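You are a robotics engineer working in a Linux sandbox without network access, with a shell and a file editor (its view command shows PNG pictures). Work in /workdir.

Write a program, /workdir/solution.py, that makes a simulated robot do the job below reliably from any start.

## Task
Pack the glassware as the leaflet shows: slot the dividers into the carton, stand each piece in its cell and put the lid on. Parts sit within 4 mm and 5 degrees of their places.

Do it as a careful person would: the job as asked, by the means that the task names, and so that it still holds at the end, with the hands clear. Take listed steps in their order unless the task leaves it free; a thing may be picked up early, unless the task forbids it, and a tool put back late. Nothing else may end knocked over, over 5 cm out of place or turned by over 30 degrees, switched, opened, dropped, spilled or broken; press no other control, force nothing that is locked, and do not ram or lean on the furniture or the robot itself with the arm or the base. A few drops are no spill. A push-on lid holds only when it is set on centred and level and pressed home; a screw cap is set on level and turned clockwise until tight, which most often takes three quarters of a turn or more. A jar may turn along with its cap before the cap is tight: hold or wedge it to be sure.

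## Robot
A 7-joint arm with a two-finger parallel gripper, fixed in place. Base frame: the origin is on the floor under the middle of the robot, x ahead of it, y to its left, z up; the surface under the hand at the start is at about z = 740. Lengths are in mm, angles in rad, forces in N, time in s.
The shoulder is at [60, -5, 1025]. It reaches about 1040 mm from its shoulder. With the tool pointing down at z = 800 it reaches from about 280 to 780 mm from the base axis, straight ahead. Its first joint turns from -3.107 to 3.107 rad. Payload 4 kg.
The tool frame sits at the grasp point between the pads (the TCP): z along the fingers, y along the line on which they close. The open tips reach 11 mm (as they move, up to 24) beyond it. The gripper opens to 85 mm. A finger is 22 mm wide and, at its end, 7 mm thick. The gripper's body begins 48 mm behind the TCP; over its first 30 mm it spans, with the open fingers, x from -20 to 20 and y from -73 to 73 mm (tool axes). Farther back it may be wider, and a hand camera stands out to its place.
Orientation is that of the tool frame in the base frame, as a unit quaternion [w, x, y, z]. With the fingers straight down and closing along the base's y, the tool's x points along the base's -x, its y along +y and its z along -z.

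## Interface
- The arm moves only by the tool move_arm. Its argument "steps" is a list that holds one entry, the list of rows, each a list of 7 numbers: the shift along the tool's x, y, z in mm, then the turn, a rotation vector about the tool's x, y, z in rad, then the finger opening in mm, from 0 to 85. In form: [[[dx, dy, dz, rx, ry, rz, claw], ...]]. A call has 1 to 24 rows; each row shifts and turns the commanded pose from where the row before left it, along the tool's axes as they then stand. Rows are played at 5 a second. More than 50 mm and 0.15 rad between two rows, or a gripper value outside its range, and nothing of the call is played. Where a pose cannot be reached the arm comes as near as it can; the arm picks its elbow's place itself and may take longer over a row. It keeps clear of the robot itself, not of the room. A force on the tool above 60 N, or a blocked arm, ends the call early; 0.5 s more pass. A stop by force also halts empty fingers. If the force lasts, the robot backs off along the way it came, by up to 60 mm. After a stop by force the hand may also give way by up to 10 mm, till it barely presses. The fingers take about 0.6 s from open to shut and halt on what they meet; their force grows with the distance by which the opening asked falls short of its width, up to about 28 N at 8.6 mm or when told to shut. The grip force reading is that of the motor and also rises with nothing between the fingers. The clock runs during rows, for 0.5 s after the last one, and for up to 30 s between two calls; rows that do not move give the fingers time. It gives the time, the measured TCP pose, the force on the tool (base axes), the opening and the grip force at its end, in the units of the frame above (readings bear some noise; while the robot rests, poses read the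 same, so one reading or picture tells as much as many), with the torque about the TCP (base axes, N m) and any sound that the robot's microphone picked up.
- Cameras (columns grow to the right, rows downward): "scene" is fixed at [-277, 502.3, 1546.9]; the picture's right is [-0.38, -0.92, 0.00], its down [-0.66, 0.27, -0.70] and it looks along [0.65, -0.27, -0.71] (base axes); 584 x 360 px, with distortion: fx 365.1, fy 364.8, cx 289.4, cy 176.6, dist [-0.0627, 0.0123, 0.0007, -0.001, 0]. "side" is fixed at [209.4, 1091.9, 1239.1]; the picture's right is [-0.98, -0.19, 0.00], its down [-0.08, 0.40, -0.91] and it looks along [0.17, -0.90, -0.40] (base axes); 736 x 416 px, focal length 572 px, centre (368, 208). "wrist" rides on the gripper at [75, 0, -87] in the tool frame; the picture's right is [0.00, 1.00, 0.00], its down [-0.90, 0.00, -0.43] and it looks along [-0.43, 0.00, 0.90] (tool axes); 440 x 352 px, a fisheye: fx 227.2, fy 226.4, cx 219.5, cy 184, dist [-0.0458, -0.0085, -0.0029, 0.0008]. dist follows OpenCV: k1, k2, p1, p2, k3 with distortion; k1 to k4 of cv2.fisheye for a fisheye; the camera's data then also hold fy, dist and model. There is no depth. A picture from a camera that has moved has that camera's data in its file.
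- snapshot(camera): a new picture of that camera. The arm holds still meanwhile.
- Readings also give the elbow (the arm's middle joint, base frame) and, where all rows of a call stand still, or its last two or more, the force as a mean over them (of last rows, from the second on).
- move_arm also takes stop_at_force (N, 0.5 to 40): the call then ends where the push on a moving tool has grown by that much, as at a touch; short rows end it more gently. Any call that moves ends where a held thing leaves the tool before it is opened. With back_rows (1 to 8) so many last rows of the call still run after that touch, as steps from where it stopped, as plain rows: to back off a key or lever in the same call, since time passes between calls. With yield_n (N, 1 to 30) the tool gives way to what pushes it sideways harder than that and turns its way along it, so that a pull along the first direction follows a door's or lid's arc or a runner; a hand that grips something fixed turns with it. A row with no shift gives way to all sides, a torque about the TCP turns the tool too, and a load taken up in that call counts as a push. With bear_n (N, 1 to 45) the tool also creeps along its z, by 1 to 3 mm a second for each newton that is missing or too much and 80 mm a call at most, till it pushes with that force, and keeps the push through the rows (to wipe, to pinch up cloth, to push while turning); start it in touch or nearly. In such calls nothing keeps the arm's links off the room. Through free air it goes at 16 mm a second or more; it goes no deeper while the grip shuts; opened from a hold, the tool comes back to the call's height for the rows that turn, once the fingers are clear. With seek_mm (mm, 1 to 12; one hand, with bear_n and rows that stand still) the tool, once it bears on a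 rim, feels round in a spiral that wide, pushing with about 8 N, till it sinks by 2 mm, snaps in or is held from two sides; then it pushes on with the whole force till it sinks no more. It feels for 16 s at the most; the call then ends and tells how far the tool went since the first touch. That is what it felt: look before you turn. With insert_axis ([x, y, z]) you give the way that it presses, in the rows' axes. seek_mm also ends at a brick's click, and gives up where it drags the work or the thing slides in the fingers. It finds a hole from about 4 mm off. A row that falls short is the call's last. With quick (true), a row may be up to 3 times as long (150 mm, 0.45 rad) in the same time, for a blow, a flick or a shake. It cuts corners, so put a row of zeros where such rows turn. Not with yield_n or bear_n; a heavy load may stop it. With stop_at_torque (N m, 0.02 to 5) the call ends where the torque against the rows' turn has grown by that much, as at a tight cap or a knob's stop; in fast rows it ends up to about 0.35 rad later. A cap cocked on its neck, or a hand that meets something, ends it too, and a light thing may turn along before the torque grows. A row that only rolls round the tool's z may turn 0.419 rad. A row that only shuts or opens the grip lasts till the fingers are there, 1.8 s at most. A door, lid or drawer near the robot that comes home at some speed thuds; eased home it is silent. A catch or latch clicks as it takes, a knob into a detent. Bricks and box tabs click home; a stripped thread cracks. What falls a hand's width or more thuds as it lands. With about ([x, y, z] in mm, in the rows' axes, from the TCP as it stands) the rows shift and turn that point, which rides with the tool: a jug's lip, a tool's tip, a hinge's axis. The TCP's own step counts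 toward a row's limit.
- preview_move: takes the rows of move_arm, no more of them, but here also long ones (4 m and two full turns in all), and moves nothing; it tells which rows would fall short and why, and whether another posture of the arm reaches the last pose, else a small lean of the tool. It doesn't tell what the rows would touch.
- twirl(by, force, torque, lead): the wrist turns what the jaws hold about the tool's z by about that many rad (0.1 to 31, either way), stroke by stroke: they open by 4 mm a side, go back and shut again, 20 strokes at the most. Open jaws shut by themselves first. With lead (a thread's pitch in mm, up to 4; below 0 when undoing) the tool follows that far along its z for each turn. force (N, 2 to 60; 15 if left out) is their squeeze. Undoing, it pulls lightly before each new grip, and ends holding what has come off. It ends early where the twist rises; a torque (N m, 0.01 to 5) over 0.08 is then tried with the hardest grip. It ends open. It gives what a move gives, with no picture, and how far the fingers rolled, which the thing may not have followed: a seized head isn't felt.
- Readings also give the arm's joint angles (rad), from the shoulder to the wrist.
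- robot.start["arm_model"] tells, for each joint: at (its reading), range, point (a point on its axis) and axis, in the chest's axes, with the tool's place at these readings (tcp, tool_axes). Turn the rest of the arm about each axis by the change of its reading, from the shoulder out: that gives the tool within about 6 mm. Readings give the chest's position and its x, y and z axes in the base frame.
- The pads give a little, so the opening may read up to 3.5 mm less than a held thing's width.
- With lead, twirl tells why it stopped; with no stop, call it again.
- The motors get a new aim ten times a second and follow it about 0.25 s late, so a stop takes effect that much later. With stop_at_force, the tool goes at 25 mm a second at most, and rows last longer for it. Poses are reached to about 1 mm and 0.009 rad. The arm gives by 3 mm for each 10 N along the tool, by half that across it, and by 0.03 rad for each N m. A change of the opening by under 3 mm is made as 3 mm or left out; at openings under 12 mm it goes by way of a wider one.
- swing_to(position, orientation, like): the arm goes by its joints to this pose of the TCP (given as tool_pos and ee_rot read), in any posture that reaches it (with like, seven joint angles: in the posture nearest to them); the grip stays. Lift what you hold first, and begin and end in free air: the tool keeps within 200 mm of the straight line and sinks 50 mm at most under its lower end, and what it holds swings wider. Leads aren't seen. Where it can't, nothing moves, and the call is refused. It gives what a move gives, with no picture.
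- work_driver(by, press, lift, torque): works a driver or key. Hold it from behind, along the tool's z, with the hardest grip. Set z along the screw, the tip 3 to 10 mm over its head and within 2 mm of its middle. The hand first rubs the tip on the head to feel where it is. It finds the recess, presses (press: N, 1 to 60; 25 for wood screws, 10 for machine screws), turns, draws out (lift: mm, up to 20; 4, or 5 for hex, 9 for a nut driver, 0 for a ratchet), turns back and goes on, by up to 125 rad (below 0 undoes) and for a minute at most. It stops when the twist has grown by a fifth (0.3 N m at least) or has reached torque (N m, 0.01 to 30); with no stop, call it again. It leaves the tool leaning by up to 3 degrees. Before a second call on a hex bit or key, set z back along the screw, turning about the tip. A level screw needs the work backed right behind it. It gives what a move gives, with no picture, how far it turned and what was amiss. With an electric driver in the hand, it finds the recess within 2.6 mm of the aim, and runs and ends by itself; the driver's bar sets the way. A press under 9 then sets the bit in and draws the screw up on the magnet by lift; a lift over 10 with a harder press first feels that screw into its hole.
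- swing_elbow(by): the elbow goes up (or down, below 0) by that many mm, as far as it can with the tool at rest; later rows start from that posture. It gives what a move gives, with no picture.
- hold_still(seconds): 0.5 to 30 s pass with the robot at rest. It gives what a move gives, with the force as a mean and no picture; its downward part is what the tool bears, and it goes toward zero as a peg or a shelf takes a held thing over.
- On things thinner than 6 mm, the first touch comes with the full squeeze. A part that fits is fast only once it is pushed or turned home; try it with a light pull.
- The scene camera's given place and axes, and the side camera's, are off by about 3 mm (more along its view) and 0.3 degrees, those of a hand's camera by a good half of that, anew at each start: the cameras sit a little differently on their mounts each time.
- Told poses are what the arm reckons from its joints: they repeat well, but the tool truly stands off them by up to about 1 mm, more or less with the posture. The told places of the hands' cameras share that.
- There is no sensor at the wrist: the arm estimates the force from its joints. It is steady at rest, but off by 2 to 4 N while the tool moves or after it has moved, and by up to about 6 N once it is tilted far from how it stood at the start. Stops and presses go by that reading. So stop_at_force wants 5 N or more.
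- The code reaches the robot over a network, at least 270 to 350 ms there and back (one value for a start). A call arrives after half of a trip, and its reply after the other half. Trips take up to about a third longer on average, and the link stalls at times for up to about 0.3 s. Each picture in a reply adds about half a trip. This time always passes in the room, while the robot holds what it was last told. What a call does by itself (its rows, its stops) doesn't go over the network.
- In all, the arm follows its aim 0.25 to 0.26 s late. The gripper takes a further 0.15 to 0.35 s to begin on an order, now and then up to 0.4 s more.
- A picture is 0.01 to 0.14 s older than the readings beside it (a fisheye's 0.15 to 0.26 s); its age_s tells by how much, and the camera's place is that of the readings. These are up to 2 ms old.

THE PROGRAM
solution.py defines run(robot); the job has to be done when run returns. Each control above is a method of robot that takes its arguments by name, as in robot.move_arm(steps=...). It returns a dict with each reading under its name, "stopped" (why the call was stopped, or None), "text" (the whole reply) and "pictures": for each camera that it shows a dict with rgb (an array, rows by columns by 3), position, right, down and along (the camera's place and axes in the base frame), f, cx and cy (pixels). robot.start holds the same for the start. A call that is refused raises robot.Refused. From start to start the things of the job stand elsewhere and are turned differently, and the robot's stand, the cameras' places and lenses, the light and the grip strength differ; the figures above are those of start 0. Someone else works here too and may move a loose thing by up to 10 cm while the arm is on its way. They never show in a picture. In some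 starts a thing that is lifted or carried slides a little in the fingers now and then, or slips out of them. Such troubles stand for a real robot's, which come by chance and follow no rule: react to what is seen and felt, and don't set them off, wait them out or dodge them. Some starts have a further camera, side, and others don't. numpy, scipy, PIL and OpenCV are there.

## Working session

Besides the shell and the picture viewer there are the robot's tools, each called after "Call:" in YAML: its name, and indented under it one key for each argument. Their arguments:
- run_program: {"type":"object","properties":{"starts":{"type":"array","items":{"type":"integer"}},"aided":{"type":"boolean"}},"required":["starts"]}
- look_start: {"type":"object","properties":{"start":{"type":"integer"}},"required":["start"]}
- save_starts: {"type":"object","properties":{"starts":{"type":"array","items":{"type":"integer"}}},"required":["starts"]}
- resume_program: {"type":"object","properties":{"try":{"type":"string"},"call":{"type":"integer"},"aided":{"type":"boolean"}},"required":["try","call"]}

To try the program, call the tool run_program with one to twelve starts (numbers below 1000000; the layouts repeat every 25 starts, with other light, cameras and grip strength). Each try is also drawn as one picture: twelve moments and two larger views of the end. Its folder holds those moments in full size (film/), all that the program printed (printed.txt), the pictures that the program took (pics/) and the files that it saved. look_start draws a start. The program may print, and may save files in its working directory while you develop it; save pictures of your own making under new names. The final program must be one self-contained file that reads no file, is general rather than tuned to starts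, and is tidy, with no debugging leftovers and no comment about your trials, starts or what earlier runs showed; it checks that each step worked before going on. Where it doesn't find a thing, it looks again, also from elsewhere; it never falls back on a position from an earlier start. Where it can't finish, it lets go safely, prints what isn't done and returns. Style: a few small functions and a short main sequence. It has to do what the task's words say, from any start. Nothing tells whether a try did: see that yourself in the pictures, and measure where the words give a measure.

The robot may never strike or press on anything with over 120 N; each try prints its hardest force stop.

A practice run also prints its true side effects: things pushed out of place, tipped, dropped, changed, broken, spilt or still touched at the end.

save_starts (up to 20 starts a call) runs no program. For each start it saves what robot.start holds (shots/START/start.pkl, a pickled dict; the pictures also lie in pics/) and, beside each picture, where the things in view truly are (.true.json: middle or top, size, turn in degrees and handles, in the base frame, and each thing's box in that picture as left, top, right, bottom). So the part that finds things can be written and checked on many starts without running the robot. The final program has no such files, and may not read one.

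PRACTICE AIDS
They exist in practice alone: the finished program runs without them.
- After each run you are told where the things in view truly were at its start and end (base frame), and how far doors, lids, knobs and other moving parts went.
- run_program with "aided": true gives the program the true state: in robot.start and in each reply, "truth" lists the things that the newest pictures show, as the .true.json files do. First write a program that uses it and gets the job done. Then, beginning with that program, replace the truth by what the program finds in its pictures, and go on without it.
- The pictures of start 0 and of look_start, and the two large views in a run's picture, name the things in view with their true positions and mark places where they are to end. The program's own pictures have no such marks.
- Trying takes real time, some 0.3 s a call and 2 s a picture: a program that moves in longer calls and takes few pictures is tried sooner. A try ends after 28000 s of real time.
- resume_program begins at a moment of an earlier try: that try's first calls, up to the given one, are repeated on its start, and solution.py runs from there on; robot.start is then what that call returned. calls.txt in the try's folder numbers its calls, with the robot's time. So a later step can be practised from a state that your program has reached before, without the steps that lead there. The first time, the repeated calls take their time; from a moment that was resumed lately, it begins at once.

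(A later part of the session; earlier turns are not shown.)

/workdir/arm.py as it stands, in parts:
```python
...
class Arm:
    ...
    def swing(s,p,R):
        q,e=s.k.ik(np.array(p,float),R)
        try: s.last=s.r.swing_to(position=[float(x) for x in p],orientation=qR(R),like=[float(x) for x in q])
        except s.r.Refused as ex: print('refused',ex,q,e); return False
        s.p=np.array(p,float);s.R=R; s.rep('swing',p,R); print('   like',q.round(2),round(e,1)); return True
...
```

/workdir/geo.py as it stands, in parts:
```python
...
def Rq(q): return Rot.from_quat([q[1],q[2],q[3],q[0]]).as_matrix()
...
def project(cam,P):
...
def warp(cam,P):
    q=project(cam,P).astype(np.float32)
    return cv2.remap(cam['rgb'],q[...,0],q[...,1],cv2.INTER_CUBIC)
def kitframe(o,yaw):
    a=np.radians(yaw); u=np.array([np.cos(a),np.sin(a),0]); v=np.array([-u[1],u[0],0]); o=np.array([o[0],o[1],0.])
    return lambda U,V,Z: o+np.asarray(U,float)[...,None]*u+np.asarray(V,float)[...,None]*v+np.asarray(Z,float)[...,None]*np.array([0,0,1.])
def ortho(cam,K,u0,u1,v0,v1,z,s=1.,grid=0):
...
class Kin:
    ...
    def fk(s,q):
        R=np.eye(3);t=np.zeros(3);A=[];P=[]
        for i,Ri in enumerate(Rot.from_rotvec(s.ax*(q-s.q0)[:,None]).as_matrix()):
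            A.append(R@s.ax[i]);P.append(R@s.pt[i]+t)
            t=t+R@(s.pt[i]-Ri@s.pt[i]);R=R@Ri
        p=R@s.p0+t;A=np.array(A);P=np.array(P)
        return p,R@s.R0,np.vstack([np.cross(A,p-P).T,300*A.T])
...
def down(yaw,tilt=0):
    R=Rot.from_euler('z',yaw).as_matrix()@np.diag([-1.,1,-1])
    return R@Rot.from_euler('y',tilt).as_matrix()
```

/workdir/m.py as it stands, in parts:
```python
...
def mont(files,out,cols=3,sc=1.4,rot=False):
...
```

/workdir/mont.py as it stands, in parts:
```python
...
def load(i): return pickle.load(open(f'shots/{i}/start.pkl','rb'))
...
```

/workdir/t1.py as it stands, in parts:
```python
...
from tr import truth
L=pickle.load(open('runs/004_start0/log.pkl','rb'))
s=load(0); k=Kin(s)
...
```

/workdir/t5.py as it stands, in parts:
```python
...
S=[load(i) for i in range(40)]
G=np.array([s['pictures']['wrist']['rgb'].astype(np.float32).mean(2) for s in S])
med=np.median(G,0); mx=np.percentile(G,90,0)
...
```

```bash
cd /workdir; cat > fitlib.py <<'E'
from geo import *
from scipy.ndimage import map_coordinates,gaussian_filter1d,gaussian_filter
def seg(a,b,n,kind,side=(0,0,0)):
    a=np.array(a,float);b=np.array(b,float);t=(np.arange(n)+.5)/n
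    return np.c_[a+t[:,None]*(b-a),np.tile((b-a)/np.linalg.norm(b-a),(n,1)),np.tile(side,(n,1)),np.full(n,kind)]
def pose(M,x,y,z,yaw):
    R=Rot.from_euler('z',yaw).as_matrix(); return np.c_[M[:,:3]@R.T+[x,y,z],M[:,3:6]@R.T,M[:,6:9]@R.T,M[:,9]]
def fix(c,Rt,dm,dv=np.zeros(6)):
    c=dict(c); Rc=np.c_[c['right'],c['down'],c['along']]
    Rc=Rot.from_rotvec(Rt@dm[3:6]+dv[3:]).as_matrix()@Rc
    c['position']=c['position']+Rt@dm[:3]+dv[:3]; c['right'],c['down'],c['along']=Rc.T
    return c
MASK=np.ones((352,440),np.uint8)
for sg in (1,-1):
    cv2.fillPoly(MASK,[np.array([[220+sg*x,y] for x,y in [(0,310),(62,310),(86,290),(70,275),(66,245),(70,210),(92,210),(122,255),(165,258),(220,352),(0,352)]])],0)
yy,xx=np.mgrid[:352,:440]; MASK[np.hypot(xx-219.5,yy-184)>216]=0; MASK[:3]=0
def match(c,g,M,reach):
    P=M[:,:3]; q=project(c,P); t=project(c,P+M[:,3:6])-q; tl=np.linalg.norm(t,axis=1); t/=tl[:,None]+1e-9
    n=np.c_[-t[:,1],t[:,0]]; sd=((project(c,P+M[:,6:9])-q)*n).sum(1); n*=np.where(sd<0,-1,1)[:,None]
    s=np.arange(-reach-4,reach+4.01,.25)
    pr=np.mean([map_coordinates(g,(q[:,None]+s[None,:,None]*n[:,None]+k*t[:,None]).transpose(2,0,1)[::-1],order=1) for k in (-1,0,1)],0)
    r=np.where(M[:,9:10]==0,gaussian_filter1d(pr,5,order=2,axis=1)*25,gaussian_filter1d(pr,3,order=1,axis=1)*4)[:,15:-15]; s=s[15:-15]
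    i=np.argmax(r[:,1:-1],1)+1; a=np.arange(len(P)); l,m_,h=r[a,i-1],r[a,i],r[a,i+1]
    off=s[i]+.25*.5*(l-h)/np.minimum(l-2*m_+h,-1e-9)
    qi=np.clip(np.round(q).astype(int),0,[439,351])
    ok=(m_>=l)&(m_>=h)&(m_>2)&(MASK[qi[:,1],qi[:,0]]>0)&(tl>.15)
    return q+off[:,None]*n,n,ok,m_
E
cat > t6.py <<'E'
from fitlib import *
import pickle,m
L=pickle.load(open('runs/005_start0/log.pkl','rb'))
V=[L[i] for i in (0,6,7,8,9,10,11,12,13,14,15,1,2,18)]
K=kitframe((388.9,148.5),-45)
def carton(pitch,hx,hy,w,H):
    S=[]
    for s in (1,-1):
        for k in (-1,0,1): S+=[seg((k*pitch,s*hy,-H+5),(k*pitch,s*hy,-3),8,0,(0,-s,0)),seg((k*pitch,s*(hy+1.5),0),(k*pitch,s*(hy+4),0),2,0,(0,0,1))]
        for k in (-.5,.5): S+=[seg((s*hx,k*pitch,-H+5),(s*hx,k*pitch,-3),8,0,(-s,0,0)),seg((s*(hx+1.5),k*pitch,0),(s*(hx+4),k*pitch,0),2,0,(0,0,1))]
        for k in range(4):
            a=(k-2)*57+8;S+=[seg((a,s*hy,0),(a+41,s*hy,0),4,1,(0,s,0)),seg((a,s*(hy+w),0),(a+41,s*(hy+w),0),4,1,(0,-s,0))]
        for k in range(3):
            a=(k-1.5)*57+8;S+=[seg((s*hx,a,0),(s*hx,a+41,0),4,1,(s,0,0)),seg((s*(hx+w),a,0),(s*(hx+w),a+41,0),4,1,(-s,0,0))]
    return np.vstack(S)
c0=K(-1,190,809)
x=np.r_[c0,-np.pi/4,57,112.5,84,9,50,np.zeros(6),np.zeros(6*len(V))]
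G=[v['rgb'].astype(float)@[.6,.4,0] for v in V]; RT=[Rq(v['ee_rot']) for v in V]
def model(x): return pose(carton(*x[4:9]),*x[:4])
def cams(x): return [fix(v,R,x[9:15],x[15+6*i:21+6*i]) for i,(v,R) in enumerate(zip(V,RT))]
for reach,sv in ((6,.01),(4,.01),(2.5,.01),(2,.5),(2,.5)):
    M=model(x); ms=[]
    for c,g in zip(cams(x),G):
        q,n,ok,_=match(c,g,M,reach); d=c['position']-M[:,:3]; d/=np.linalg.norm(d,axis=1)[:,None]
        ok&=(M[:,9]==1)|((d*M[:,6:9]).sum(1)>.15); ms.append((q,n,ok))
    def res(x):
        M=model(x)
        return np.concatenate([((project(c,M[ok,:3])-q[ok])*n[ok]).sum(1)/.3 for c,(q,n,ok) in zip(cams(x),ms)]+[x[9:15]/([3]*3+[.005]*3),x[15:]/np.tile([sv]*3+[sv*.002]*3,len(V)),[x[8]-50]])
    r=least_squares(res,x,loss='soft_l1',x_scale='jac',max_nfev=10); x=r.x
    d=x[:3]-K(0,0,0)
    print(reach,'uv',(d@(K(1,0,0)-K(0,0,0))).round(2),(d@(K(0,1,0)-K(0,0,0))).round(2),x[2].round(2),np.degrees(x[3]).round(2),x[4:9].round(2),x[9:12].round(2),x[12:15].round(4),np.median(abs(r.fun))*.3)
print(x[15:].reshape(-1,6).round(4)*[1,1,1,1000,1000,1000])
pickle.dump(x[9:15],open('dm0.pkl','wb'))
C=cams(x)
ims=[ortho(C[i],K,-130,130,85,295,x[2],3.4,10) for i in (3,5,8,13)]
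m.mont(ims,'v/a.png',2,1)
E
python3 t6.py
```

```text
6 uv -2.05 190.54 806.08 -44.94 [ 56.92 112.46  83.92   9.12  48.44] [-0.85 -0.34  2.32] [ 0.0008 -0.0003 -0.0008] 0.15902337096801433
4 uv -2.03 190.55 806.09 -44.94 [ 56.91 112.47  83.94   9.12  49.91] [-0.89 -0.26  2.27] [ 0.001  -0.0001 -0.0008] 0.1551890210872162
2.5 uv -2.03 190.58 806.02 -44.93 [ 56.91 112.41  83.93   9.17  50.  ] [-0.86 -0.24  2.43] [ 0.0011 -0.0002 -0.0008] 0.14648969664474437
2 uv -2.15 190.5 806.64 -44.9 [ 56.82 112.25  83.8    9.14  49.83] [-1.07 -0.12  1.98] [ 0.002   0.0004 -0.0013] 0.10983831319566713
2 uv -2.15 190.5 806.66 -44.89 [ 56.81 112.24  83.8    9.14  49.97] [-1.06 -0.13  1.97] [ 0.002   0.0004 -0.0014] 0.1103851368470913
[[ 0.0628 -0.1781  0.4352  0.1     0.3    -0.2   ]
 [ 0.0951  0.1556  0.0869 -0.3     0.4     0.2   ]
 [-0.0556  0.2419 -0.1264  1.      0.3    -0.2   ]
 [-0.324  -0.1595 -0.4189 -0.2     0.7    -0.1   ]
 [-0.127  -0.0068  0.1175  0.2     0.6     0.5   ]
 [ 0.1648  0.2577 -0.0354  0.      0.2     0.5   ]
 [ 0.1145 -0.2484 -0.185  -0.4    -0.2    -0.1   ]
 [-0.164   0.0537 -0.0219  0.2     0.1     0.6   ]
 [-0.0159  0.1139  0.1863  0.4     0.6    -0.2   ]
 [ 0.0592 -0.1511  0.1201  0.1    -0.2    -0.4   ]
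 [-0.1243  0.1144  0.0389 -0.1     0.6     0.3   ]
 [ 0.1486  0.1175  0.076   0.1     0.2    -0.2   ]
 [-0.0583 -0.4697 -0.5024 -0.4     0.      0.    ]
 [ 0.1874  0.0504  0.097   0.8    -1.5    -0.8   ]]
```

```bash
cd /workdir; cat > t7.py <<'E'
from fitlib import *
import pickle,m
L=pickle.load(open('runs/005_start0/log.pkl','rb')); dm=pickle.load(open('dm0.pkl','rb'))
L0=pickle.load(open('runs/004_start0/log.pkl','rb'))
K=kitframe((388.9,148.5),-45)
C=[fix(v,Rq(v['ee_rot']),dm) for v in L]
def elev(cam,u0,u1,v,z0,z1,s):
    U,Z=np.meshgrid(np.arange(u0,u1,1/s),np.arange(z1,z0,-1/s))
    im=warp(cam,K(U,v+0*U,Z))[:,:,::-1].copy()
    im=(255*(im/255.)**.7).astype(np.uint8)
    for g in range(int(np.ceil(u0/10))*10,u1,10):
        x=int(round((g-u0)*s))
        if g%20==0: cv2.putText(im,str(g),(x-10,12),0,0.35,(0,255,255))
        for h in range(int(np.ceil(z0/10))*10,z1,10): cv2.circle(im,(x,int(round((z1-h)*s))),1,(255,255,0),-1)
    for g in range(int(np.ceil(z0/10))*10,z1,10): cv2.putText(im,str(g),(0,int(round((z1-g)*s))+3),0,0.35,(0,255,255))
    return im
ims=[elev(C[8],-130,130,41.5,740,825,3.5),elev(C[7],-130,130,41.5,740,825,3.5),elev(C[17],-130,130,1.5,740,825,3.5),elev(L0[7]['pictures']['wrist'],-130,130,-1.5,740,825,3.5),
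elev(C[22],155,415,58.5,740,825,3.5),elev(L0[8]['pictures']['wrist'],155,415,-11.5,740,825,3.5),elev(C[18],-130,130,97.5,740,825,3.5),elev(C[22],155,415,92,780,865,3.5),
ortho(C[18],K,-130,130,-20,65,810,3.5,10),ortho(C[21],K,155,415,-20,65,810,3.5,10)]
m.mont(ims,'v/a.png',2,1)
E
python3 t7.py
```

```text
(no output)
```

View /workdir/v/a.png

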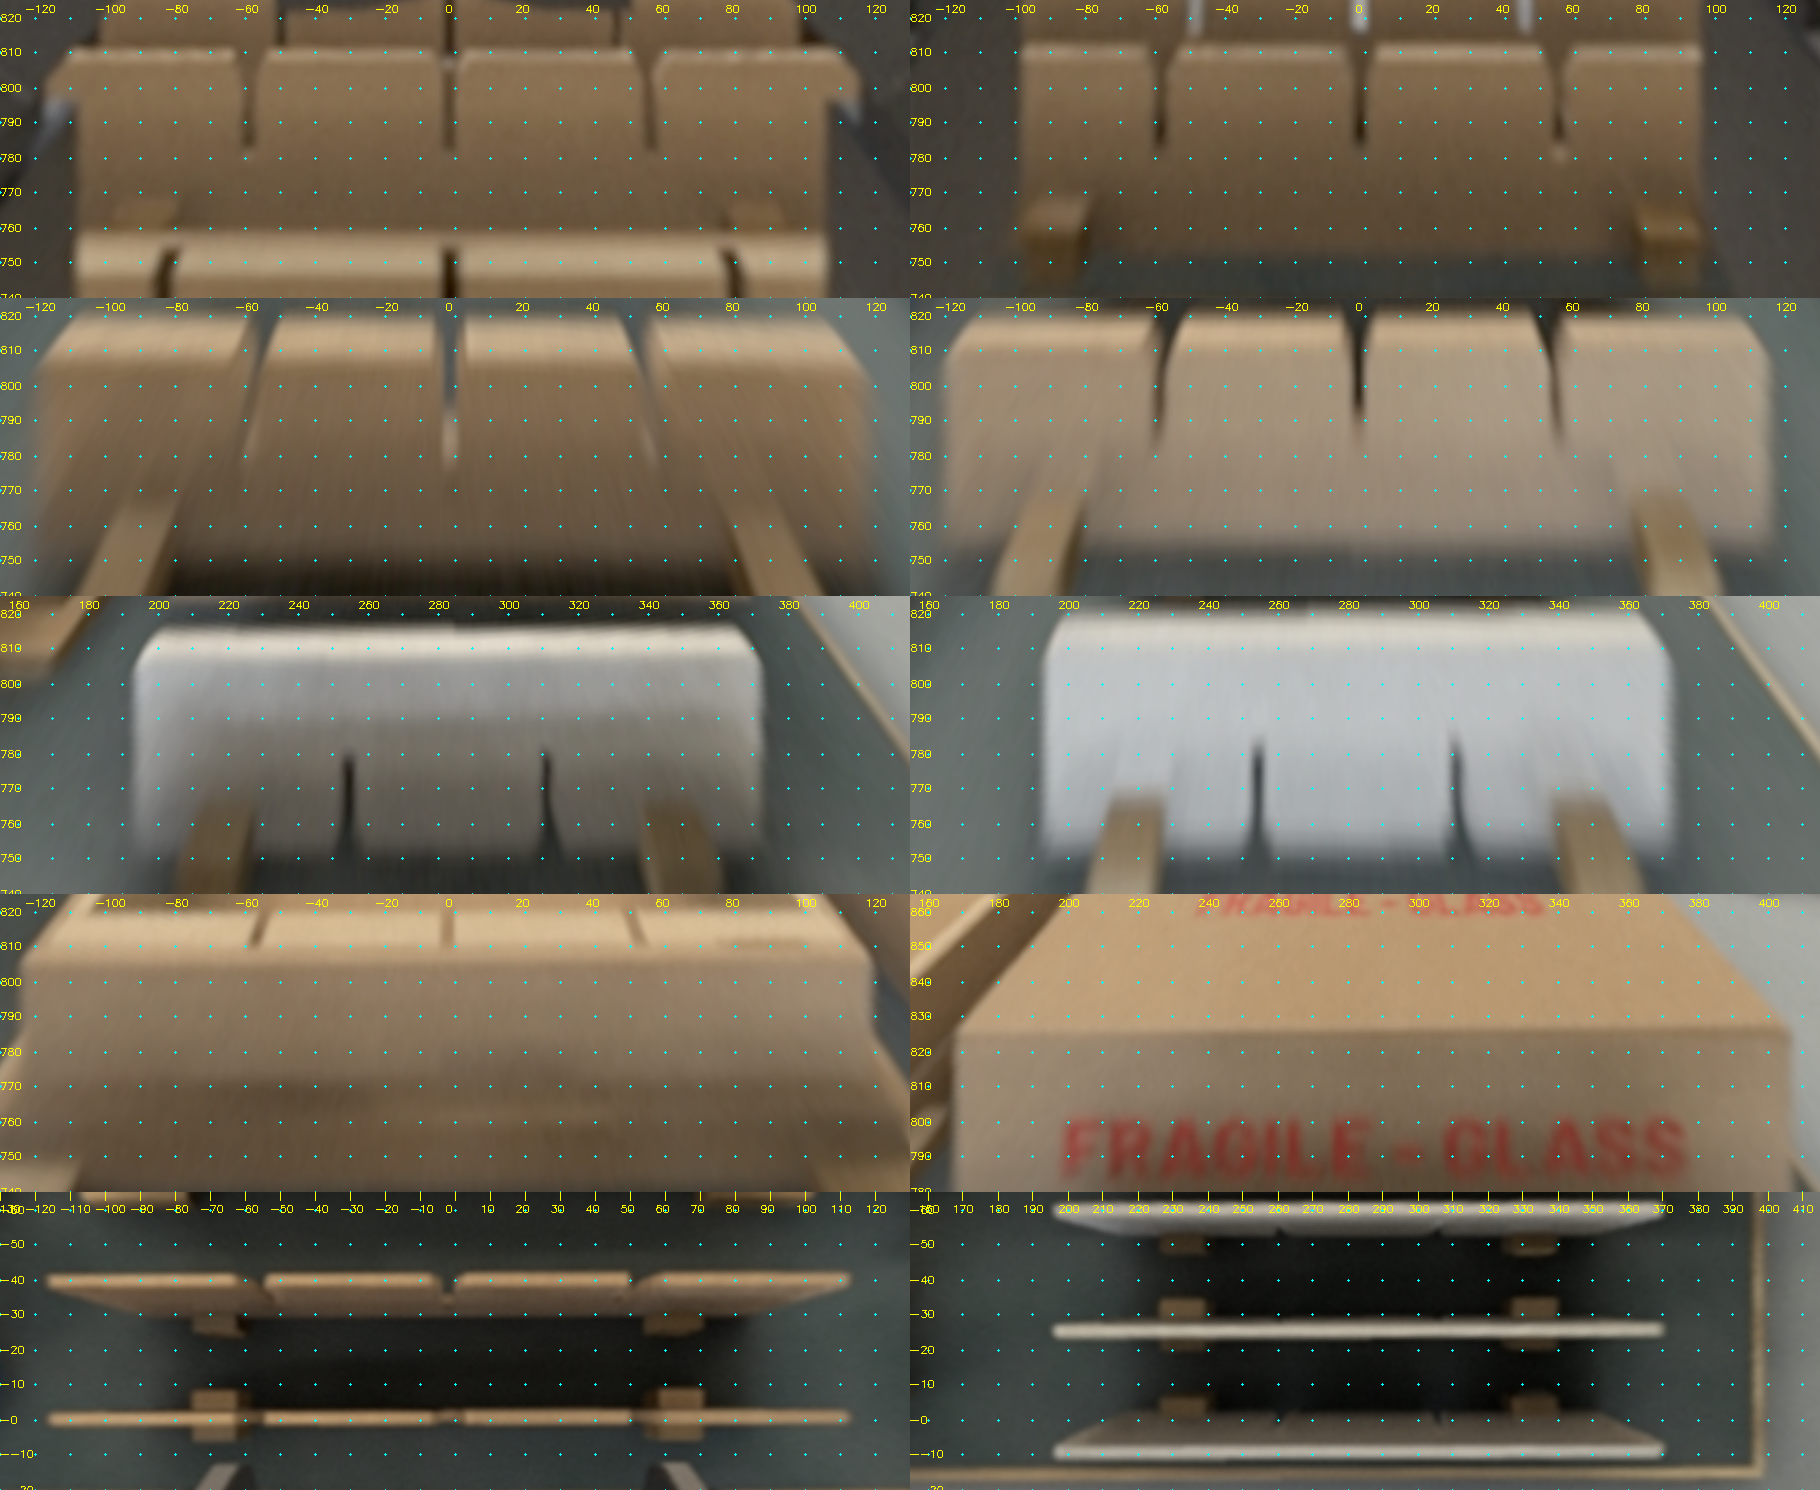

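```bash
cd /workdir; cat > x.py <<'E'
def run(robot):
    a=Arm(robot)
    K=kitframe((388.9,148.5),-45)
    T=lambda d,t=0: down(np.radians(-45+d+180),t)
    def rep(tag,p,R):
        l=a.last; e=R.T@(np.array(l['tool_pos'])-p); r=Rot.from_matrix(R.T@Rq(l['ee_rot'])).as_rotvec()
        print(tag,l['time'],e.round(2),(r*1000).round(1),l['wrist_force'],l['grip_width'],l['grip_force'],l['stopped'] or ''); return e,r
    a.rep=lambda *x:None
    def rows(rs,**k): a.last=robot.move_arm(steps=[[[float(v) for v in r]+[a.g] for r in rs]],**k)
    for P,d in (((0,160,900),0),((-57,190,900),90),((285,20,900),0)):
        p=K(*P);R=T(d); a.swing(p,R); e,r=rep('swing',p,R)
        for i in range(4):
            rows([np.r_[-e,-r]]); e,r=rep(' corr',p,R)
        a.last=robot.hold_still(seconds=2); rep(' hold',p,R)
        for i in range(4):
            rows([[0,0,2,0,0,0]]); rep(' down2',p,R)
        rows([[0,0,5,0,0,0]]*4,stop_at_force=8); rep(' down20',p,R)
        for i in range(4):
            rows([[0,.25,0,0,0,0]]); rep(' y+.25',p,R)
        for i in range(4):
            rows([[0,-.25,0,0,0,0]]); rep(' y-.25',p,R)
        for i in range(3):
            rows([[0,0,0,0,0,.002]]); rep(' rz+2',p,R)
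        for i in range(3):
            rows([[0,0,0,0,0,-.002]]); rep(' rz-2',p,R)
E
cat geo.py arm.py x.py > solution.py
```

```text
(no output)
```

Call:
run_program:
  starts: [0]

```text
start 0: the program ran to its end; ended at 101 s after 75 calls; force stops 0; side effects: none; picture: runs/006_start0/film.png
truly, at the start (base frame, mm): long divider strip middle [389.0, 148.0, 782.0], turned -45.0 degrees; long divider strip middle [417.0, 177.0, 782.0], turned -45.0 degrees; short divider strip middle [583.0, -60.0, 782.0], turned -45.0 degrees; short divider strip middle [608.0, -35.0, 782.0], turned -45.0 degrees; short divider strip middle [633.0, -11.0, 782.0], turned -45.0 degrees; small beaker middle [262.0, 297.0, 792.0], turned -45.0 degrees; small beaker middle [318.0, 354.0, 792.0], turned -45.0 degrees; small beaker middle [375.0, 410.0, 792.0], turned -45.0 degrees; small beaker middle [431.0, 467.0, 792.0], turned -45.0 degrees; cordial glass middle [93.0, 454.0, 792.0], turned 172.0 degrees; cordial glass middle [262.0, 410.0, 792.0], turned -45.0 degrees; cordial glass middle [318.0, 467.0, 792.0], turned -45.0 degrees; cordial glass middle [375.0, 523.0, 792.0], turned -45.0 degrees; spice jar middle [148.0, 410.0, 792.0], turned -45.0 degrees; spice jar middle [205.0, 467.0, 792.0], turned -45.0 degrees; spice jar middle [255.0, 535.0, 792.0], turned -87.0 degrees
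truly, at the end (base frame, mm): long divider strip middle [389.0, 148.0, 782.0], turned -45.0 degrees; long divider strip middle [417.0, 177.0, 782.0], turned -45.0 degrees; short divider strip middle [583.0, -60.0, 782.0], turned -45.0 degrees; short divider strip middle [608.0, -35.0, 782.0], turned -45.0 degrees; short divider strip middle [633.0, -11.0, 782.0], turned -45.0 degrees; small beaker middle [262.0, 297.0, 792.0], turned -45.0 degrees; small beaker middle [318.0, 354.0, 792.0], turned -45.0 degrees; small beaker middle [375.0, 410.0, 792.0], turned -45.0 degrees; small beaker middle [431.0, 467.0, 792.0], turned -45.0 degrees; cordial glass middle [93.0, 454.0, 792.0], turned 172.0 degrees; cordial glass middle [262.0, 410.0, 792.0], turned -45.0 degrees; cordial glass middle [318.0, 467.0, 792.0], turned -45.0 degrees; cordial glass middle [375.0, 523.0, 792.0], turned -45.0 degrees; spice jar middle [148.0, 410.0, 792.0], turned -45.0 degrees; spice jar middle [205.0, 467.0, 792.0], turned -45.0 degrees; spice jar middle [255.0, 535.0, 792.0], turned -87.0 degrees
, -0.3] 85.3 0.0 
 y-.25 63.1 [ 0.49  0.15 27.5 ] [0. 0. 4.] [0.8, 0.2, -0.3] 85.3 0.0 
 y-.25 64.2 [ 0.42  0.22 27.5 ] [0. 0. 4.] [0.9, 0.2, -0.4] 85.3 0.0 
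 rz+2 65.2 [ 0.49  0.15 27.5 ] [0. 0. 4.] [0.8, 0.1, -0.3] 85.3 0.0 
 rz+2 66.2 [ 0.49  0.15 27.5 ] [0. 0. 4.] [0.9, 0.1, -0.3] 85.3 0.1 
 rz+2 67.2 [ 0.49  0.15 27.5 ] [0. 0. 4.] [0.9, 0.2, -0.4] 85.3 0.1 
 rz-2 68.2 [ 0.49  0.15 27.5 ] [0. 0. 4.] [0.8, 0.1, -0.3] 85.3 0.0 
 rz-2 69.2 [ 0.49  0.15 27.5 ] [0. 0. 4.] [0.9, 0.1, -0.4] 85.3 0.0 
 rz-2 70.2 [ 0.49  0.15 27.5 ] [0. 0. 4.] [0.9, 0.1, -0.3] 85.3 0.0 
   like [-0.07  0.68 -0.    1.36  0.    1.1  -0.71] 0.0
swing 73.7 [-0.18  0.48  0.2 ] [ 1.1 -2.6  0.5] [-1.3, 2.7, 0.5] 85.3 0.0 
 corr 74.7 [ 0.6  -0.15  0.  ] [-0.8 -1.8  0.5] [-1.1, 3.7, -0.4] 85.3 0.0 
 corr 75.7 [-0.32  0.06  0.  ] [-0.8 -1.8  0.5] [-0.3, 2.9, -0.6] 85.3 0.0 
 corr 76.7 [-0.53  0.13 -0.1 ] [3.1 7.4 0.5] [-1.2, 3.6, 0.0] 85.3 0.1 
 corr 77.7 [ 0.32 -0.29  0.  ] [-0.8 -1.8  0.5] [-0.7, 2.3, 0.2] 85.3 0.1 
 hold 80.5 [ 0.25 -0.36 -0.1 ] [ 1.8 -0.8  0.5] [-0.6, 2.2, 0.2] 85.3 0.0 
 down2 81.5 [ 0.46 -0.44  2.3 ] [-0.8 -1.8  0.5] [-0.5, 1.0, 1.2] 85.3 0.1 
 down2 82.5 [ 0.46 -0.44  4.2 ] [-0.8 -1.8  0.5] [0.7, 0.2, 0.5] 85.3 0.0 
 down2 83.5 [ 0.39 -0.36  6.3 ] [-0.8 -1.8  0.5] [0.6, -0.3, 1.0] 85.3 0.0 
 down2 84.6 [ 0.39 -0.36  8.  ] [-0.8 -1.8  0.5] [1.4, 1.2, 1.9] 85.3 0.0 
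 down20 86.2 [ 0.32 -0.29 27.9 ] [ 1.8 -0.8  0.5] [1.6, 0.8, 3.3] 85.3 0.0 
 y+.25 87.2 [ 0.39 -0.22 27.8 ] [ 1.8 -0.8  0.5] [1.5, 0.8, 3.3] 85.3 0.1 
 y+.25 88.2 [ 0.39 -0.22 27.8 ] [ 1.8 -0.8  0.5] [1.5, 1.0, 3.3] 85.3 0.0 
 y+.25 89.2 [ 0.39 -0.22 27.8 ] [ 1.8 -0.8  0.5] [1.5, 0.8, 3.4] 85.3 0.0 
 y+.25 90.2 [ 0.39 -0.22 27.8 ] [ 1.8 -0.8  0.5] [1.6, 0.8, 3.2] 85.3 0.0 
 y-.25 91.2 [ 0.39 -0.22 27.8 ] [ 1.8 -0.8  0.5] [1.5, 0.8, 3.2] 85.3 0.1 
 y-.25 92.3 [ 0.39 -0.22 27.8 ] [ 1.8 -0.8  0.5] [1.5, 0.7, 3.2] 85.3 0.1 
 y-.25 93.3 [ 0.39 -0.22 27.8 ] [ 1.8 -0.8  0.5] [1.4, 0.7, 3.2] 85.3 0.1 
 y-.25 94.3 [ 0.39 -0.22 27.8 ] [ 1.8 -0.8  0.5] [1.6, 0.7, 3.2] 85.3 0.1 
 rz+2 95.3 [ 0.39 -0.22 27.8 ] [ 1.8 -0.8  0.5] [1.7, 0.9, 3.3] 85.3 0.1 
 rz+2 96.3 [ 0.39 -0.22 27.8 ] [ 1.8 -0.8  0.5] [1.6, 0.9, 3.2] 85.3 0.1 
 rz+2 97.3 [ 0.39 -0.22 27.8 ] [ 1.8 -0.8  0.5] [1.5, 0.8, 3.3] 85.3 0.1 
 rz-2 98.3 [ 0.39 -0.22 27.8 ] [ 1.8 -0.8  0.5] [1.6, 0.8, 3.3] 85.3 0.1 
 rz-2 99.4 [ 0.39 -0.22 27.8 ] [ 1.8 -0.8  0.5] [1.6, 0.8, 3.4] 85.3 0.1 
 rz-2 100.4 [ 0.39 -0.22 27.8 ] [ 1.8 -0.8  0.5] [1.5, 0.8, 3.4] 85.3 0.0
```

```bash
cd /workdir; cat $(ls -d runs/* | tail -1)/printed.txt
```

```text
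   like [ 0.53  0.61 -0.    1.49  0.    1.04 -1.32] 0.0
swing 11.8 [ 0.14 -0.23  0.3 ] [-4.5 -0.3 -1.4] [-0.3, 1.1, 0.9] 85.3 0.2 
 corr 12.8 [-0.21 -0.3  -1.1 ] [ 4.8 -4.1 -1.4] [0.1, 1.6, 0.7] 85.3 0.0 
 corr 13.8 [0.35 0.55 0.6 ] [-1.4  7.1 -1.4] [-0.3, 2.4, -0.5] 85.3 0.1 
 corr 14.8 [ 0.07 -0.44  0.4 ] [-2.6 -1.1  7.6] [1.0, 2.0, 0.2] 85.3 0.0 
 corr 15.8 [-0.71 -0.09 -0.6 ] [ 5.5 -2.3 -1.4] [2.1, 1.4, 1.4] 85.3 0.0 
 hold 18.6 [-0.71 -0.09 -0.6 ] [ 5.5 -2.3 -1.4] [1.9, 1.4, 1.6] 85.3 0.0 
 down2 19.7 [-0.99  0.19  1.6 ] [ 4.  -6.  -1.4] [2.0, 0.9, 1.6] 85.3 0.0 
 down2 20.7 [-0.99  0.19  3.5 ] [ 4.  -6.  -1.4] [3.3, -0.4, 1.8] 85.3 0.1 
 down2 21.7 [-0.85  0.19  5.7 ] [ 4.  -6.  -1.4] [2.7, 0.0, 1.3] 85.3 0.1 
 down2 22.7 [-0.92  0.41  7.7 ] [ 4.  -6.  -1.4] [1.4, 1.4, 1.4] 85.3 0.0 
 down20 24.4 [-0.42  0.62 27.6 ] [ 4.  -6.  -1.4] [0.3, 1.5, 0.1] 85.3 0.2 
 y+.25 25.4 [-0.42  0.48 27.3 ] [ 5.5 -2.3 -1.4] [0.4, 1.5, -0.1] 85.3 0.1 
 y+.25 26.4 [-0.42  0.48 27.4 ] [ 5.5 -2.3 -1.4] [0.4, 1.6, 0.0] 85.3 0.0 
 y+.25 27.4 [-0.42  0.48 27.4 ] [ 5.5 -2.3 -1.4] [0.4, 1.5, 0.1] 85.3 0.1 
 y+.25 28.4 [-0.42  0.48 27.4 ] [ 5.5 -2.3 -1.4] [0.4, 1.5, 0.1] 85.3 0.0 
 y-.25 29.4 [-0.42  0.48 27.4 ] [ 5.5 -2.3 -1.4] [0.3, 1.4, 0.0] 85.3 0.1 
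 y-.25 30.4 [-0.42  0.48 27.4 ] [ 5.5 -2.3 -1.4] [0.3, 1.6, 0.0] 85.3 0.0 
 y-.25 31.4 [-0.42  0.48 27.4 ] [ 5.5 -2.3 -1.4] [0.4, 1.3, 0.1] 85.3 0.0 
 y-.25 32.5 [-0.42  0.48 27.4 ] [ 5.5 -2.3 -1.4] [0.4, 1.5, 0.1] 85.3 0.1 
 rz+2 33.5 [-0.42  0.48 27.4 ] [ 5.5 -2.3 -1.4] [0.4, 1.5, 0.1] 85.3 0.1 
 rz+2 34.5 [-0.42  0.48 27.4 ] [ 5.5 -2.3 -1.4] [0.4, 1.4, 0.1] 85.3 0.1 
 rz+2 35.5 [-0.42  0.48 27.4 ] [ 5.5 -2.3 -1.4] [0.4, 1.5, 0.0] 85.3 0.0 
 rz-2 36.5 [-0.42  0.48 27.4 ] [ 5.5 -2.3 -1.4] [0.5, 1.5, 0.1] 85.3 0.1 
 rz-2 37.5 [-0.42  0.48 27.4 ] [ 5.5 -2.3 -1.4] [0.4, 1.5, 0.1] 85.3 0.0 
 rz-2 38.5 [-0.42  0.48 27.4 ] [ 5.5 -2.3 -1.4] [0.4, 1.5, 0.2] 85.3 0.0 
   like [ 0.65  0.65 -0.    1.41  0.    1.08  0.13] 0.0
swing 43.6 [-0.14  0.36  0.3 ] [0.  0.  1.4] [1.2, 0.9, 0.7] 85.3 0.1 
 corr 44.7 [-0.    0.36  0.  ] [0. 0. 4.] [1.2, 0.9, 0.7] 85.3 0.0 
 corr 45.7 [ 0.42 -1.19  0.1 ] [ 0.   0.  -6.8] [0.1, 0.4, -0.3] 85.3 0.1 
 corr 46.7 [-0.57  0.22 -0.1 ] [0. 0. 4.] [1.4, 1.0, -0.2] 85.3 0.0 
 corr 47.7 [-0.28  0.22 -0.7 ] [0. 0. 4.] [1.5, 1.2, 0.4] 85.3 0.0 
 hold 50.5 [-0.28  0.22 -0.7 ] [0. 0. 4.] [1.6, 1.3, 0.5] 85.3 0.1 
 down2 51.5 [0.21 0.29 1.8 ] [0. 0. 4.] [0.5, 0.9, 0.6] 85.3 0.0 
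 down2 52.5 [0.35 0.15 4.1 ] [0. 0. 4.] [-0.3, 2.6, 1.7] 85.3 0.0 
 down2 53.5 [0.49 0.29 5.9 ] [0. 0. 4.] [0.3, 1.1, 0.5] 85.3 0.0 
 down2 54.5 [0.28 0.22 8.  ] [0. 0. 4.] [1.4, 0.1, 1.1] 85.3 0.0 
 down20 56.1 [ 0.64  0.29 28.1 ] [0. 0. 4.] [0.8, 0.2, -0.3] 85.3 0.1 
 y+.25 57.1 [ 0.49  0.15 27.4 ] [0. 0. 4.] [0.9, 0.1, -0.4] 85.3 0.1 
 y+.25 58.1 [ 0.49  0.15 27.5 ] [0. 0. 4.] [0.9, 0.3, -0.3] 85.3 0.0 
 y+.25 59.2 [ 0.49  0.15 27.5 ] [0. 0. 4.] [0.8, 0.1, -0.2] 85.3 0.1 
 y+.25 60.1 [ 0.42  0.22 27.5 ] [0. 0. 4.] [0.9, 0.2, -0.3] 85.3 0.0 
 y-.25 61.2 [ 0.49  0.15 27.5 ] [0. 0. 4.] [0.8, 0.2, -0.3] 85.3 0.0 
 y-.25 62.1 [ 0.49  0.15 27.5 ] [0. 0. 4.] [0.8, 0.2, -0.3] 85.3 0.0 
 y-.25 63.1 [ 0.49  0.15 27.5 ] [0. 0. 4.] [0.8, 0.2, -0.3] 85.3 0.0 
 y-.25 64.2 [ 0.42  0.22 27.5 ] [0. 0. 4.] [0.9, 0.2, -0.4] 85.3 0.0 
 rz+2 65.2 [ 0.49  0.15 27.5 ] [0. 0. 4.] [0.8, 0.1, -0.3] 85.3 0.0 
 rz+2 66.2 [ 0.49  0.15 27.5 ] [0. 0. 4.] [0.9, 0.1, -0.3] 85.3 0.1 
 rz+2 67.2 [ 0.49  0.15 27.5 ] [0. 0. 4.] [0.9, 0.2, -0.4] 85.3 0.1 
 rz-2 68.2 [ 0.49  0.15 27.5 ] [0. 0. 4.] [0.8, 0.1, -0.3] 85.3 0.0 
 rz-2 69.2 [ 0.49  0.15 27.5 ] [0. 0. 4.] [0.9, 0.1, -0.4] 85.3 0.0 
 rz-2 70.2 [ 0.49  0.15 27.5 ] [0. 0. 4.] [0.9, 0.1, -0.3] 85.3 0.0 
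   like [-0.07  0.68 -0.    1.36  0.    1.1  -0.71] 0.0
swing 73.7 [-0.18  0.48  0.2 ] [ 1.1 -2.6  0.5] [-1.3, 2.7, 0.5] 85.3 0.0 
 corr 74.7 [ 0.6  -0.15  0.  ] [-0.8 -1.8  0.5] [-1.1, 3.7, -0.4] 85.3 0.0 
 corr 75.7 [-0.32  0.06  0.  ] [-0.8 -1.8  0.5] [-0.3, 2.9, -0.6] 85.3 0.0 
 corr 76.7 [-0.53  0.13 -0.1 ] [3.1 7.4 0.5] [-1.2, 3.6, 0.0] 85.3 0.1 
 corr 77.7 [ 0.32 -0.29  0.  ] [-0.8 -1.8  0.5] [-0.7, 2.3, 0.2] 85.3 0.1 
 hold 80.5 [ 0.25 -0.36 -0.1 ] [ 1.8 -0.8  0.5] [-0.6, 2.2, 0.2] 85.3 0.0 
 down2 81.5 [ 0.46 -0.44  2.3 ] [-0.8 -1.8  0.5] [-0.5, 1.0, 1.2] 85.3 0.1 
 down2 82.5 [ 0.46 -0.44  4.2 ] [-0.8 -1.8  0.5] [0.7, 0.2, 0.5] 85.3 0.0 
 down2 83.5 [ 0.39 -0.36  6.3 ] [-0.8 -1.8  0.5] [0.6, -0.3, 1.0] 85.3 0.0 
 down2 84.6 [ 0.39 -0.36  8.  ] [-0.8 -1.8  0.5] [1.4, 1.2, 1.9] 85.3 0.0 
 down20 86.2 [ 0.32 -0.29 27.9 ] [ 1.8 -0.8  0.5] [1.6, 0.8, 3.3] 85.3 0.0 
 y+.25 87.2 [ 0.39 -0.22 27.8 ] [ 1.8 -0.8  0.5] [1.5, 0.8, 3.3] 85.3 0.1 
 y+.25 88.2 [ 0.39 -0.22 27.8 ] [ 1.8 -0.8  0.5] [1.5, 1.0, 3.3] 85.3 0.0 
 y+.25 89.2 [ 0.39 -0.22 27.8 ] [ 1.8 -0.8  0.5] [1.5, 0.8, 3.4] 85.3 0.0 
 y+.25 90.2 [ 0.39 -0.22 27.8 ] [ 1.8 -0.8  0.5] [1.6, 0.8, 3.2] 85.3 0.0 
 y-.25 91.2 [ 0.39 -0.22 27.8 ] [ 1.8 -0.8  0.5] [1.5, 0.8, 3.2] 85.3 0.1 
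 y-.25 92.3 [ 0.39 -0.22 27.8 ] [ 1.8 -0.8  0.5] [1.5, 0.7, 3.2] 85.3 0.1 
 y-.25 93.3 [ 0.39 -0.22 27.8 ] [ 1.8 -0.8  0.5] [1.4, 0.7, 3.2] 85.3 0.1 
 y-.25 94.3 [ 0.39 -0.22 27.8 ] [ 1.8 -0.8  0.5] [1.6, 0.7, 3.2] 85.3 0.1 
 rz+2 95.3 [ 0.39 -0.22 27.8 ] [ 1.8 -0.8  0.5] [1.7, 0.9, 3.3] 85.3 0.1 
 rz+2 96.3 [ 0.39 -0.22 27.8 ] [ 1.8 -0.8  0.5] [1.6, 0.9, 3.2] 85.3 0.1 
 rz+2 97.3 [ 0.39 -0.22 27.8 ] [ 1.8 -0.8  0.5] [1.5, 0.8, 3.3] 85.3 0.1 
 rz-2 98.3 [ 0.39 -0.22 27.8 ] [ 1.8 -0.8  0.5] [1.6, 0.8, 3.3] 85.3 0.1 
 rz-2 99.4 [ 0.39 -0.22 27.8 ] [ 1.8 -0.8  0.5] [1.6, 0.8, 3.4] 85.3 0.1 
 rz-2 100.4 [ 0.39 -0.22 27.8 ] [ 1.8 -0.8  0.5] [1.5, 0.8, 3.4] 85.3 0.0 
```

```bash
cd /workdir; cat > x.py <<'E'
def run(robot):
    a=Arm(robot)
    a.rep=lambda *x:None
    p=np.array([500,250,950.]);R=down(np.pi)
    a.swing(p,R)
    def rep(tag):
        l=a.last; pf,Rf,_=a.k.fk(np.array(l['joint angles']))
        print(tag,(np.array(l['tool_pos'])-p).round(2),(Rot.from_matrix(Rq(l['ee_rot'])@R.T).as_rotvec()*1000).round(0),(Rot.from_matrix(Rf@R.T).as_rotvec()*1000).round(1))
    def rows(rs,**k): a.last=robot.move_arm(steps=[[[float(v) for v in r]+[a.g] for r in rs]],**k)
    rep('swing')
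    for i in range(14):
        rows([[0,0,3,0,0,0],[0.2,0,-3,0,0,0]]); rep('x+.2')
    for i in range(10):
        rows([[0,0,3,0,0,0],[-0.2,0,-3,0,0,0]]); rep('x-.2')
    for i in range(12):
        rows([[0,0,3,0,0,0],[0,0,-3,0,0,.0015]]); rep('rz+1.5')
    for i in range(8):
        rows([[0,0,3,0,0,0],[0,0,-3,0,0,-.0015]]); rep('rz-1.5')
    for i in range(8):
        rows([[0,.4,0,0,0,0]]); rep('y+.4')
    for i in range(8):
        rows([[0,.25,0,0,0,0]]); rep('y+.25')
    for i in range(3):
        rows([[0,.25,0,0,0,0]]*6); rep('y+.25x6')
    for i in range(6):
        rows([[0,0,0,0,0,.004]]); rep('rz+4')
E
cat geo.py arm.py x.py > solution.py
```

```text
(no output)
```

Call:
run_program:
  starts: [0]

```text
start 0: the program ran to its end; ended at 92 s after 70 calls; force stops 0; side effects: none; picture: runs/007_start0/film.png
truly, at the start (base frame, mm): long divider strip middle [389.0, 148.0, 782.0], turned -45.0 degrees; long divider strip middle [417.0, 177.0, 782.0], turned -45.0 degrees; short divider strip middle [583.0, -60.0, 782.0], turned -45.0 degrees; short divider strip middle [608.0, -35.0, 782.0], turned -45.0 degrees; short divider strip middle [633.0, -11.0, 782.0], turned -45.0 degrees; small beaker middle [262.0, 297.0, 792.0], turned -45.0 degrees; small beaker middle [318.0, 354.0, 792.0], turned -45.0 degrees; small beaker middle [375.0, 410.0, 792.0], turned -45.0 degrees; small beaker middle [431.0, 467.0, 792.0], turned -45.0 degrees; cordial glass middle [93.0, 454.0, 792.0], turned 172.0 degrees; cordial glass middle [262.0, 410.0, 792.0], turned -45.0 degrees; cordial glass middle [318.0, 467.0, 792.0], turned -45.0 degrees; cordial glass middle [375.0, 523.0, 792.0], turned -45.0 degrees; spice jar middle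 [148.0, 410.0, 792.0], turned -45.0 degrees; spice jar middle [205.0, 467.0, 792.0], turned -45.0 degrees; spice jar middle [255.0, 535.0, 792.0], turned -87.0 degrees
truly, at the end (base frame, mm): long divider strip middle [389.0, 148.0, 782.0], turned -45.0 degrees; long divider strip middle [417.0, 177.0, 782.0], turned -45.0 degrees; short divider strip middle [583.0, -60.0, 782.0], turned -45.0 degrees; short divider strip middle [608.0, -35.0, 782.0], turned -45.0 degrees; short divider strip middle [633.0, -11.0, 782.0], turned -45.0 degrees; small beaker middle [262.0, 297.0, 792.0], turned -45.0 degrees; small beaker middle [318.0, 354.0, 792.0], turned -45.0 degrees; small beaker middle [375.0, 410.0, 792.0], turned -45.0 degrees; small beaker middle [431.0, 467.0, 792.0], turned -45.0 degrees; cordial glass middle [93.0, 454.0, 792.0], turned 172.0 degrees; cordial glass middle [262.0, 410.0, 792.0], turned -45.0 degrees; cordial glass middle [318.0, 467.0, 792.0], turned -45.0 degrees; cordial glass middle [375.0, 523.0, 792.0], turned -45.0 degrees; spice jar middle [148.0, 410.0, 792.0], turned -45.0 degrees; spice jar middle [205.0, 467.0, 792.0], turned -45.0 degrees; spice jar middle [255.0, 535.0, 792.0], turned -87.0 degrees
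  2. -2.] [ 1.2  1.6 -0.4]
rz+1.5 [ 1.1 -0.4 -0.1] [ 2.  2. -2.] [ 0.7  2.5 -0.4]
rz+1.5 [ 1.2 -0.3 -0.4] [ 2.  2. -2.] [ 1.2  1.6 -0.4]
rz+1.5 [ 1.3 -0.3 -0.4] [  2.  -0. -10.] [ 1.   1.5 -9.6]
rz+1.5 [ 0.5 -0.2 -0.2] [ 2. -0. -8.] [ 0.3  1.1 -8.1]
rz+1.5 [ 0.8 -0.4  0.1] [  2.  -0. -10.] [ 1.9  2.  -7.9]
rz+1.5 [ 0.9 -0.3  0. ] [  2.  -0. -10.] [ 1.9  2.  -7.9]
rz+1.5 [ 0.9 -0.3 -0.1] [  2.  -0. -10.] [ 2.9  0.3 -7.9]
rz+1.5 [ 0.9 -0.2  0.3] [  2.  -0. -20.] [  1.1   0.4 -17.5]
rz+1.5 [ 0.9 -0.2  0.1] [  2.  -0. -20.] [  1.1   0.4 -17.5]
rz+1.5 [ 0.9 -0.2 -0.1] [  2.  -0. -20.] [  1.    1.5 -16.6]
rz-1.5 [ 1.  -0.1 -0.2] [  2.  -0. -20.] [  1.5   0.6 -16.6]
rz-1.5 [ 1.  -0.1 -0.2] [  2.  -0. -20.] [  1.5   0.6 -16.6]
rz-1.5 [ 1.  -0.1 -0.1] [  2.  -0. -20.] [  1.5   0.6 -16.6]
rz-1.5 [ 1.  -0.1 -0.1] [  2.  -0. -10.] [ 1.8 -1.5 -8.1]
rz-1.5 [ 1.1  0.1 -0.5] [  2.  -0. -10.] [ 1.3 -0.6 -8.1]
rz-1.5 [ 0.9  0.  -0.2] [  2.  -0. -10.] [ 0.3  1.1 -8.1]
rz-1.5 [ 1.   0.1 -0.1] [  2.  -0. -10.] [ 0.8  0.2 -8.1]
rz-1.5 [ 1.   0.1 -0.2] [  2.  -0. -10.] [ 0.8  0.2 -8.1]
y+.4 [ 1.   0.1 -0.2] [  2.  -0. -10.] [ 0.8  0.2 -8.1]
y+.4 [ 0.7 -0.7  0. ] [  2.  -0. -10.] [ 1.3 -0.6 -9.1]
y+.4 [ 0.7 -0.6  0. ] [  2.  -0. -10.] [ 1.3 -0.6 -9.1]
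y+.4 [ 0.2 -1.8  0. ] [  2.  -0. -10.] [ 1.3 -0.6 -7.1]
y+.4 [ 1.1 -2.2  0.1] [  2.  -0. -10.] [ 1.3 -0.6 -7.1]
y+.4 [ 1.  -2.1 -0.1] [  2.  -0. -10.] [ 1.3 -0.6 -7.1]
y+.4 [ 0.8 -3.1  0.2] [  2.  -0. -10.] [ 1.3 -0.6 -9.1]
y+.4 [ 0.8 -3.   0.2] [  2.  -0. -10.] [ 1.3 -0.6 -9.1]
y+.25 [ 0.8 -3.   0.2] [  2.  -0. -10.] [ 1.3 -0.6 -9.1]
y+.25 [ 0.8 -3.   0.2] [  2.  -0. -10.] [ 1.3 -0.6 -9.1]
y+.25 [ 0.6 -4.1  0.1] [  2.  -0. -10.] [ 1.8 -1.5 -8.2]
y+.25 [ 0.6 -4.   0.1] [  2.  -0. -10.] [ 1.8 -1.5 -8.2]
y+.25 [ 0.6 -4.   0.1] [  2.  -0. -10.] [ 1.8 -1.5 -8.2]
y+.25 [ 0.6 -4.   0.1] [  2.  -0. -10.] [ 1.8 -1.5 -8.2]
y+.25 [ 0.6 -4.   0.1] [  2.  -0. -10.] [ 1.8 -1.5 -8.2]
y+.25 [ 0.8 -5.3  0.1] [  2.  -0. -10.] [ 1.8 -1.5 -7.2]
y+.25x6 [ 0.6 -6.3  0.1] [  2.  -0. -10.] [ 0.4  1.1 -9.2]
y+.25x6 [ 1.2 -7.5  0.2] [  2.  -0. -10.] [ 2.4  1.1 -8. ]
y+.25x6 [ 0.7 -8.2  0.1] [  2.  -0. -10.] [ 2.  2. -8.]
rz+4 [ 0.7 -8.2  0. ] [  2.  -0. -10.] [ 2.  2. -8.]
rz+4 [ 0.7 -8.2  0. ] [  2.  -0. -10.] [ 2.  2. -8.]
rz+4 [ 0.7 -8.1  0. ] [  2.  -0. -20.] [  0.6   1.2 -17.6]
rz+4 [ 0.7 -8.2  0. ] [  2.  -0. -20.] [  0.6   1.2 -17.6]
rz+4 [ 0.7 -8.1  0. ] [  2.  -0. -26.] [  1.3   1.6 -25.1]
rz+4 [ 0.7 -8.1  0. ] [  2.  -0. -28.] [  1.3   1.6 -25.1]
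```

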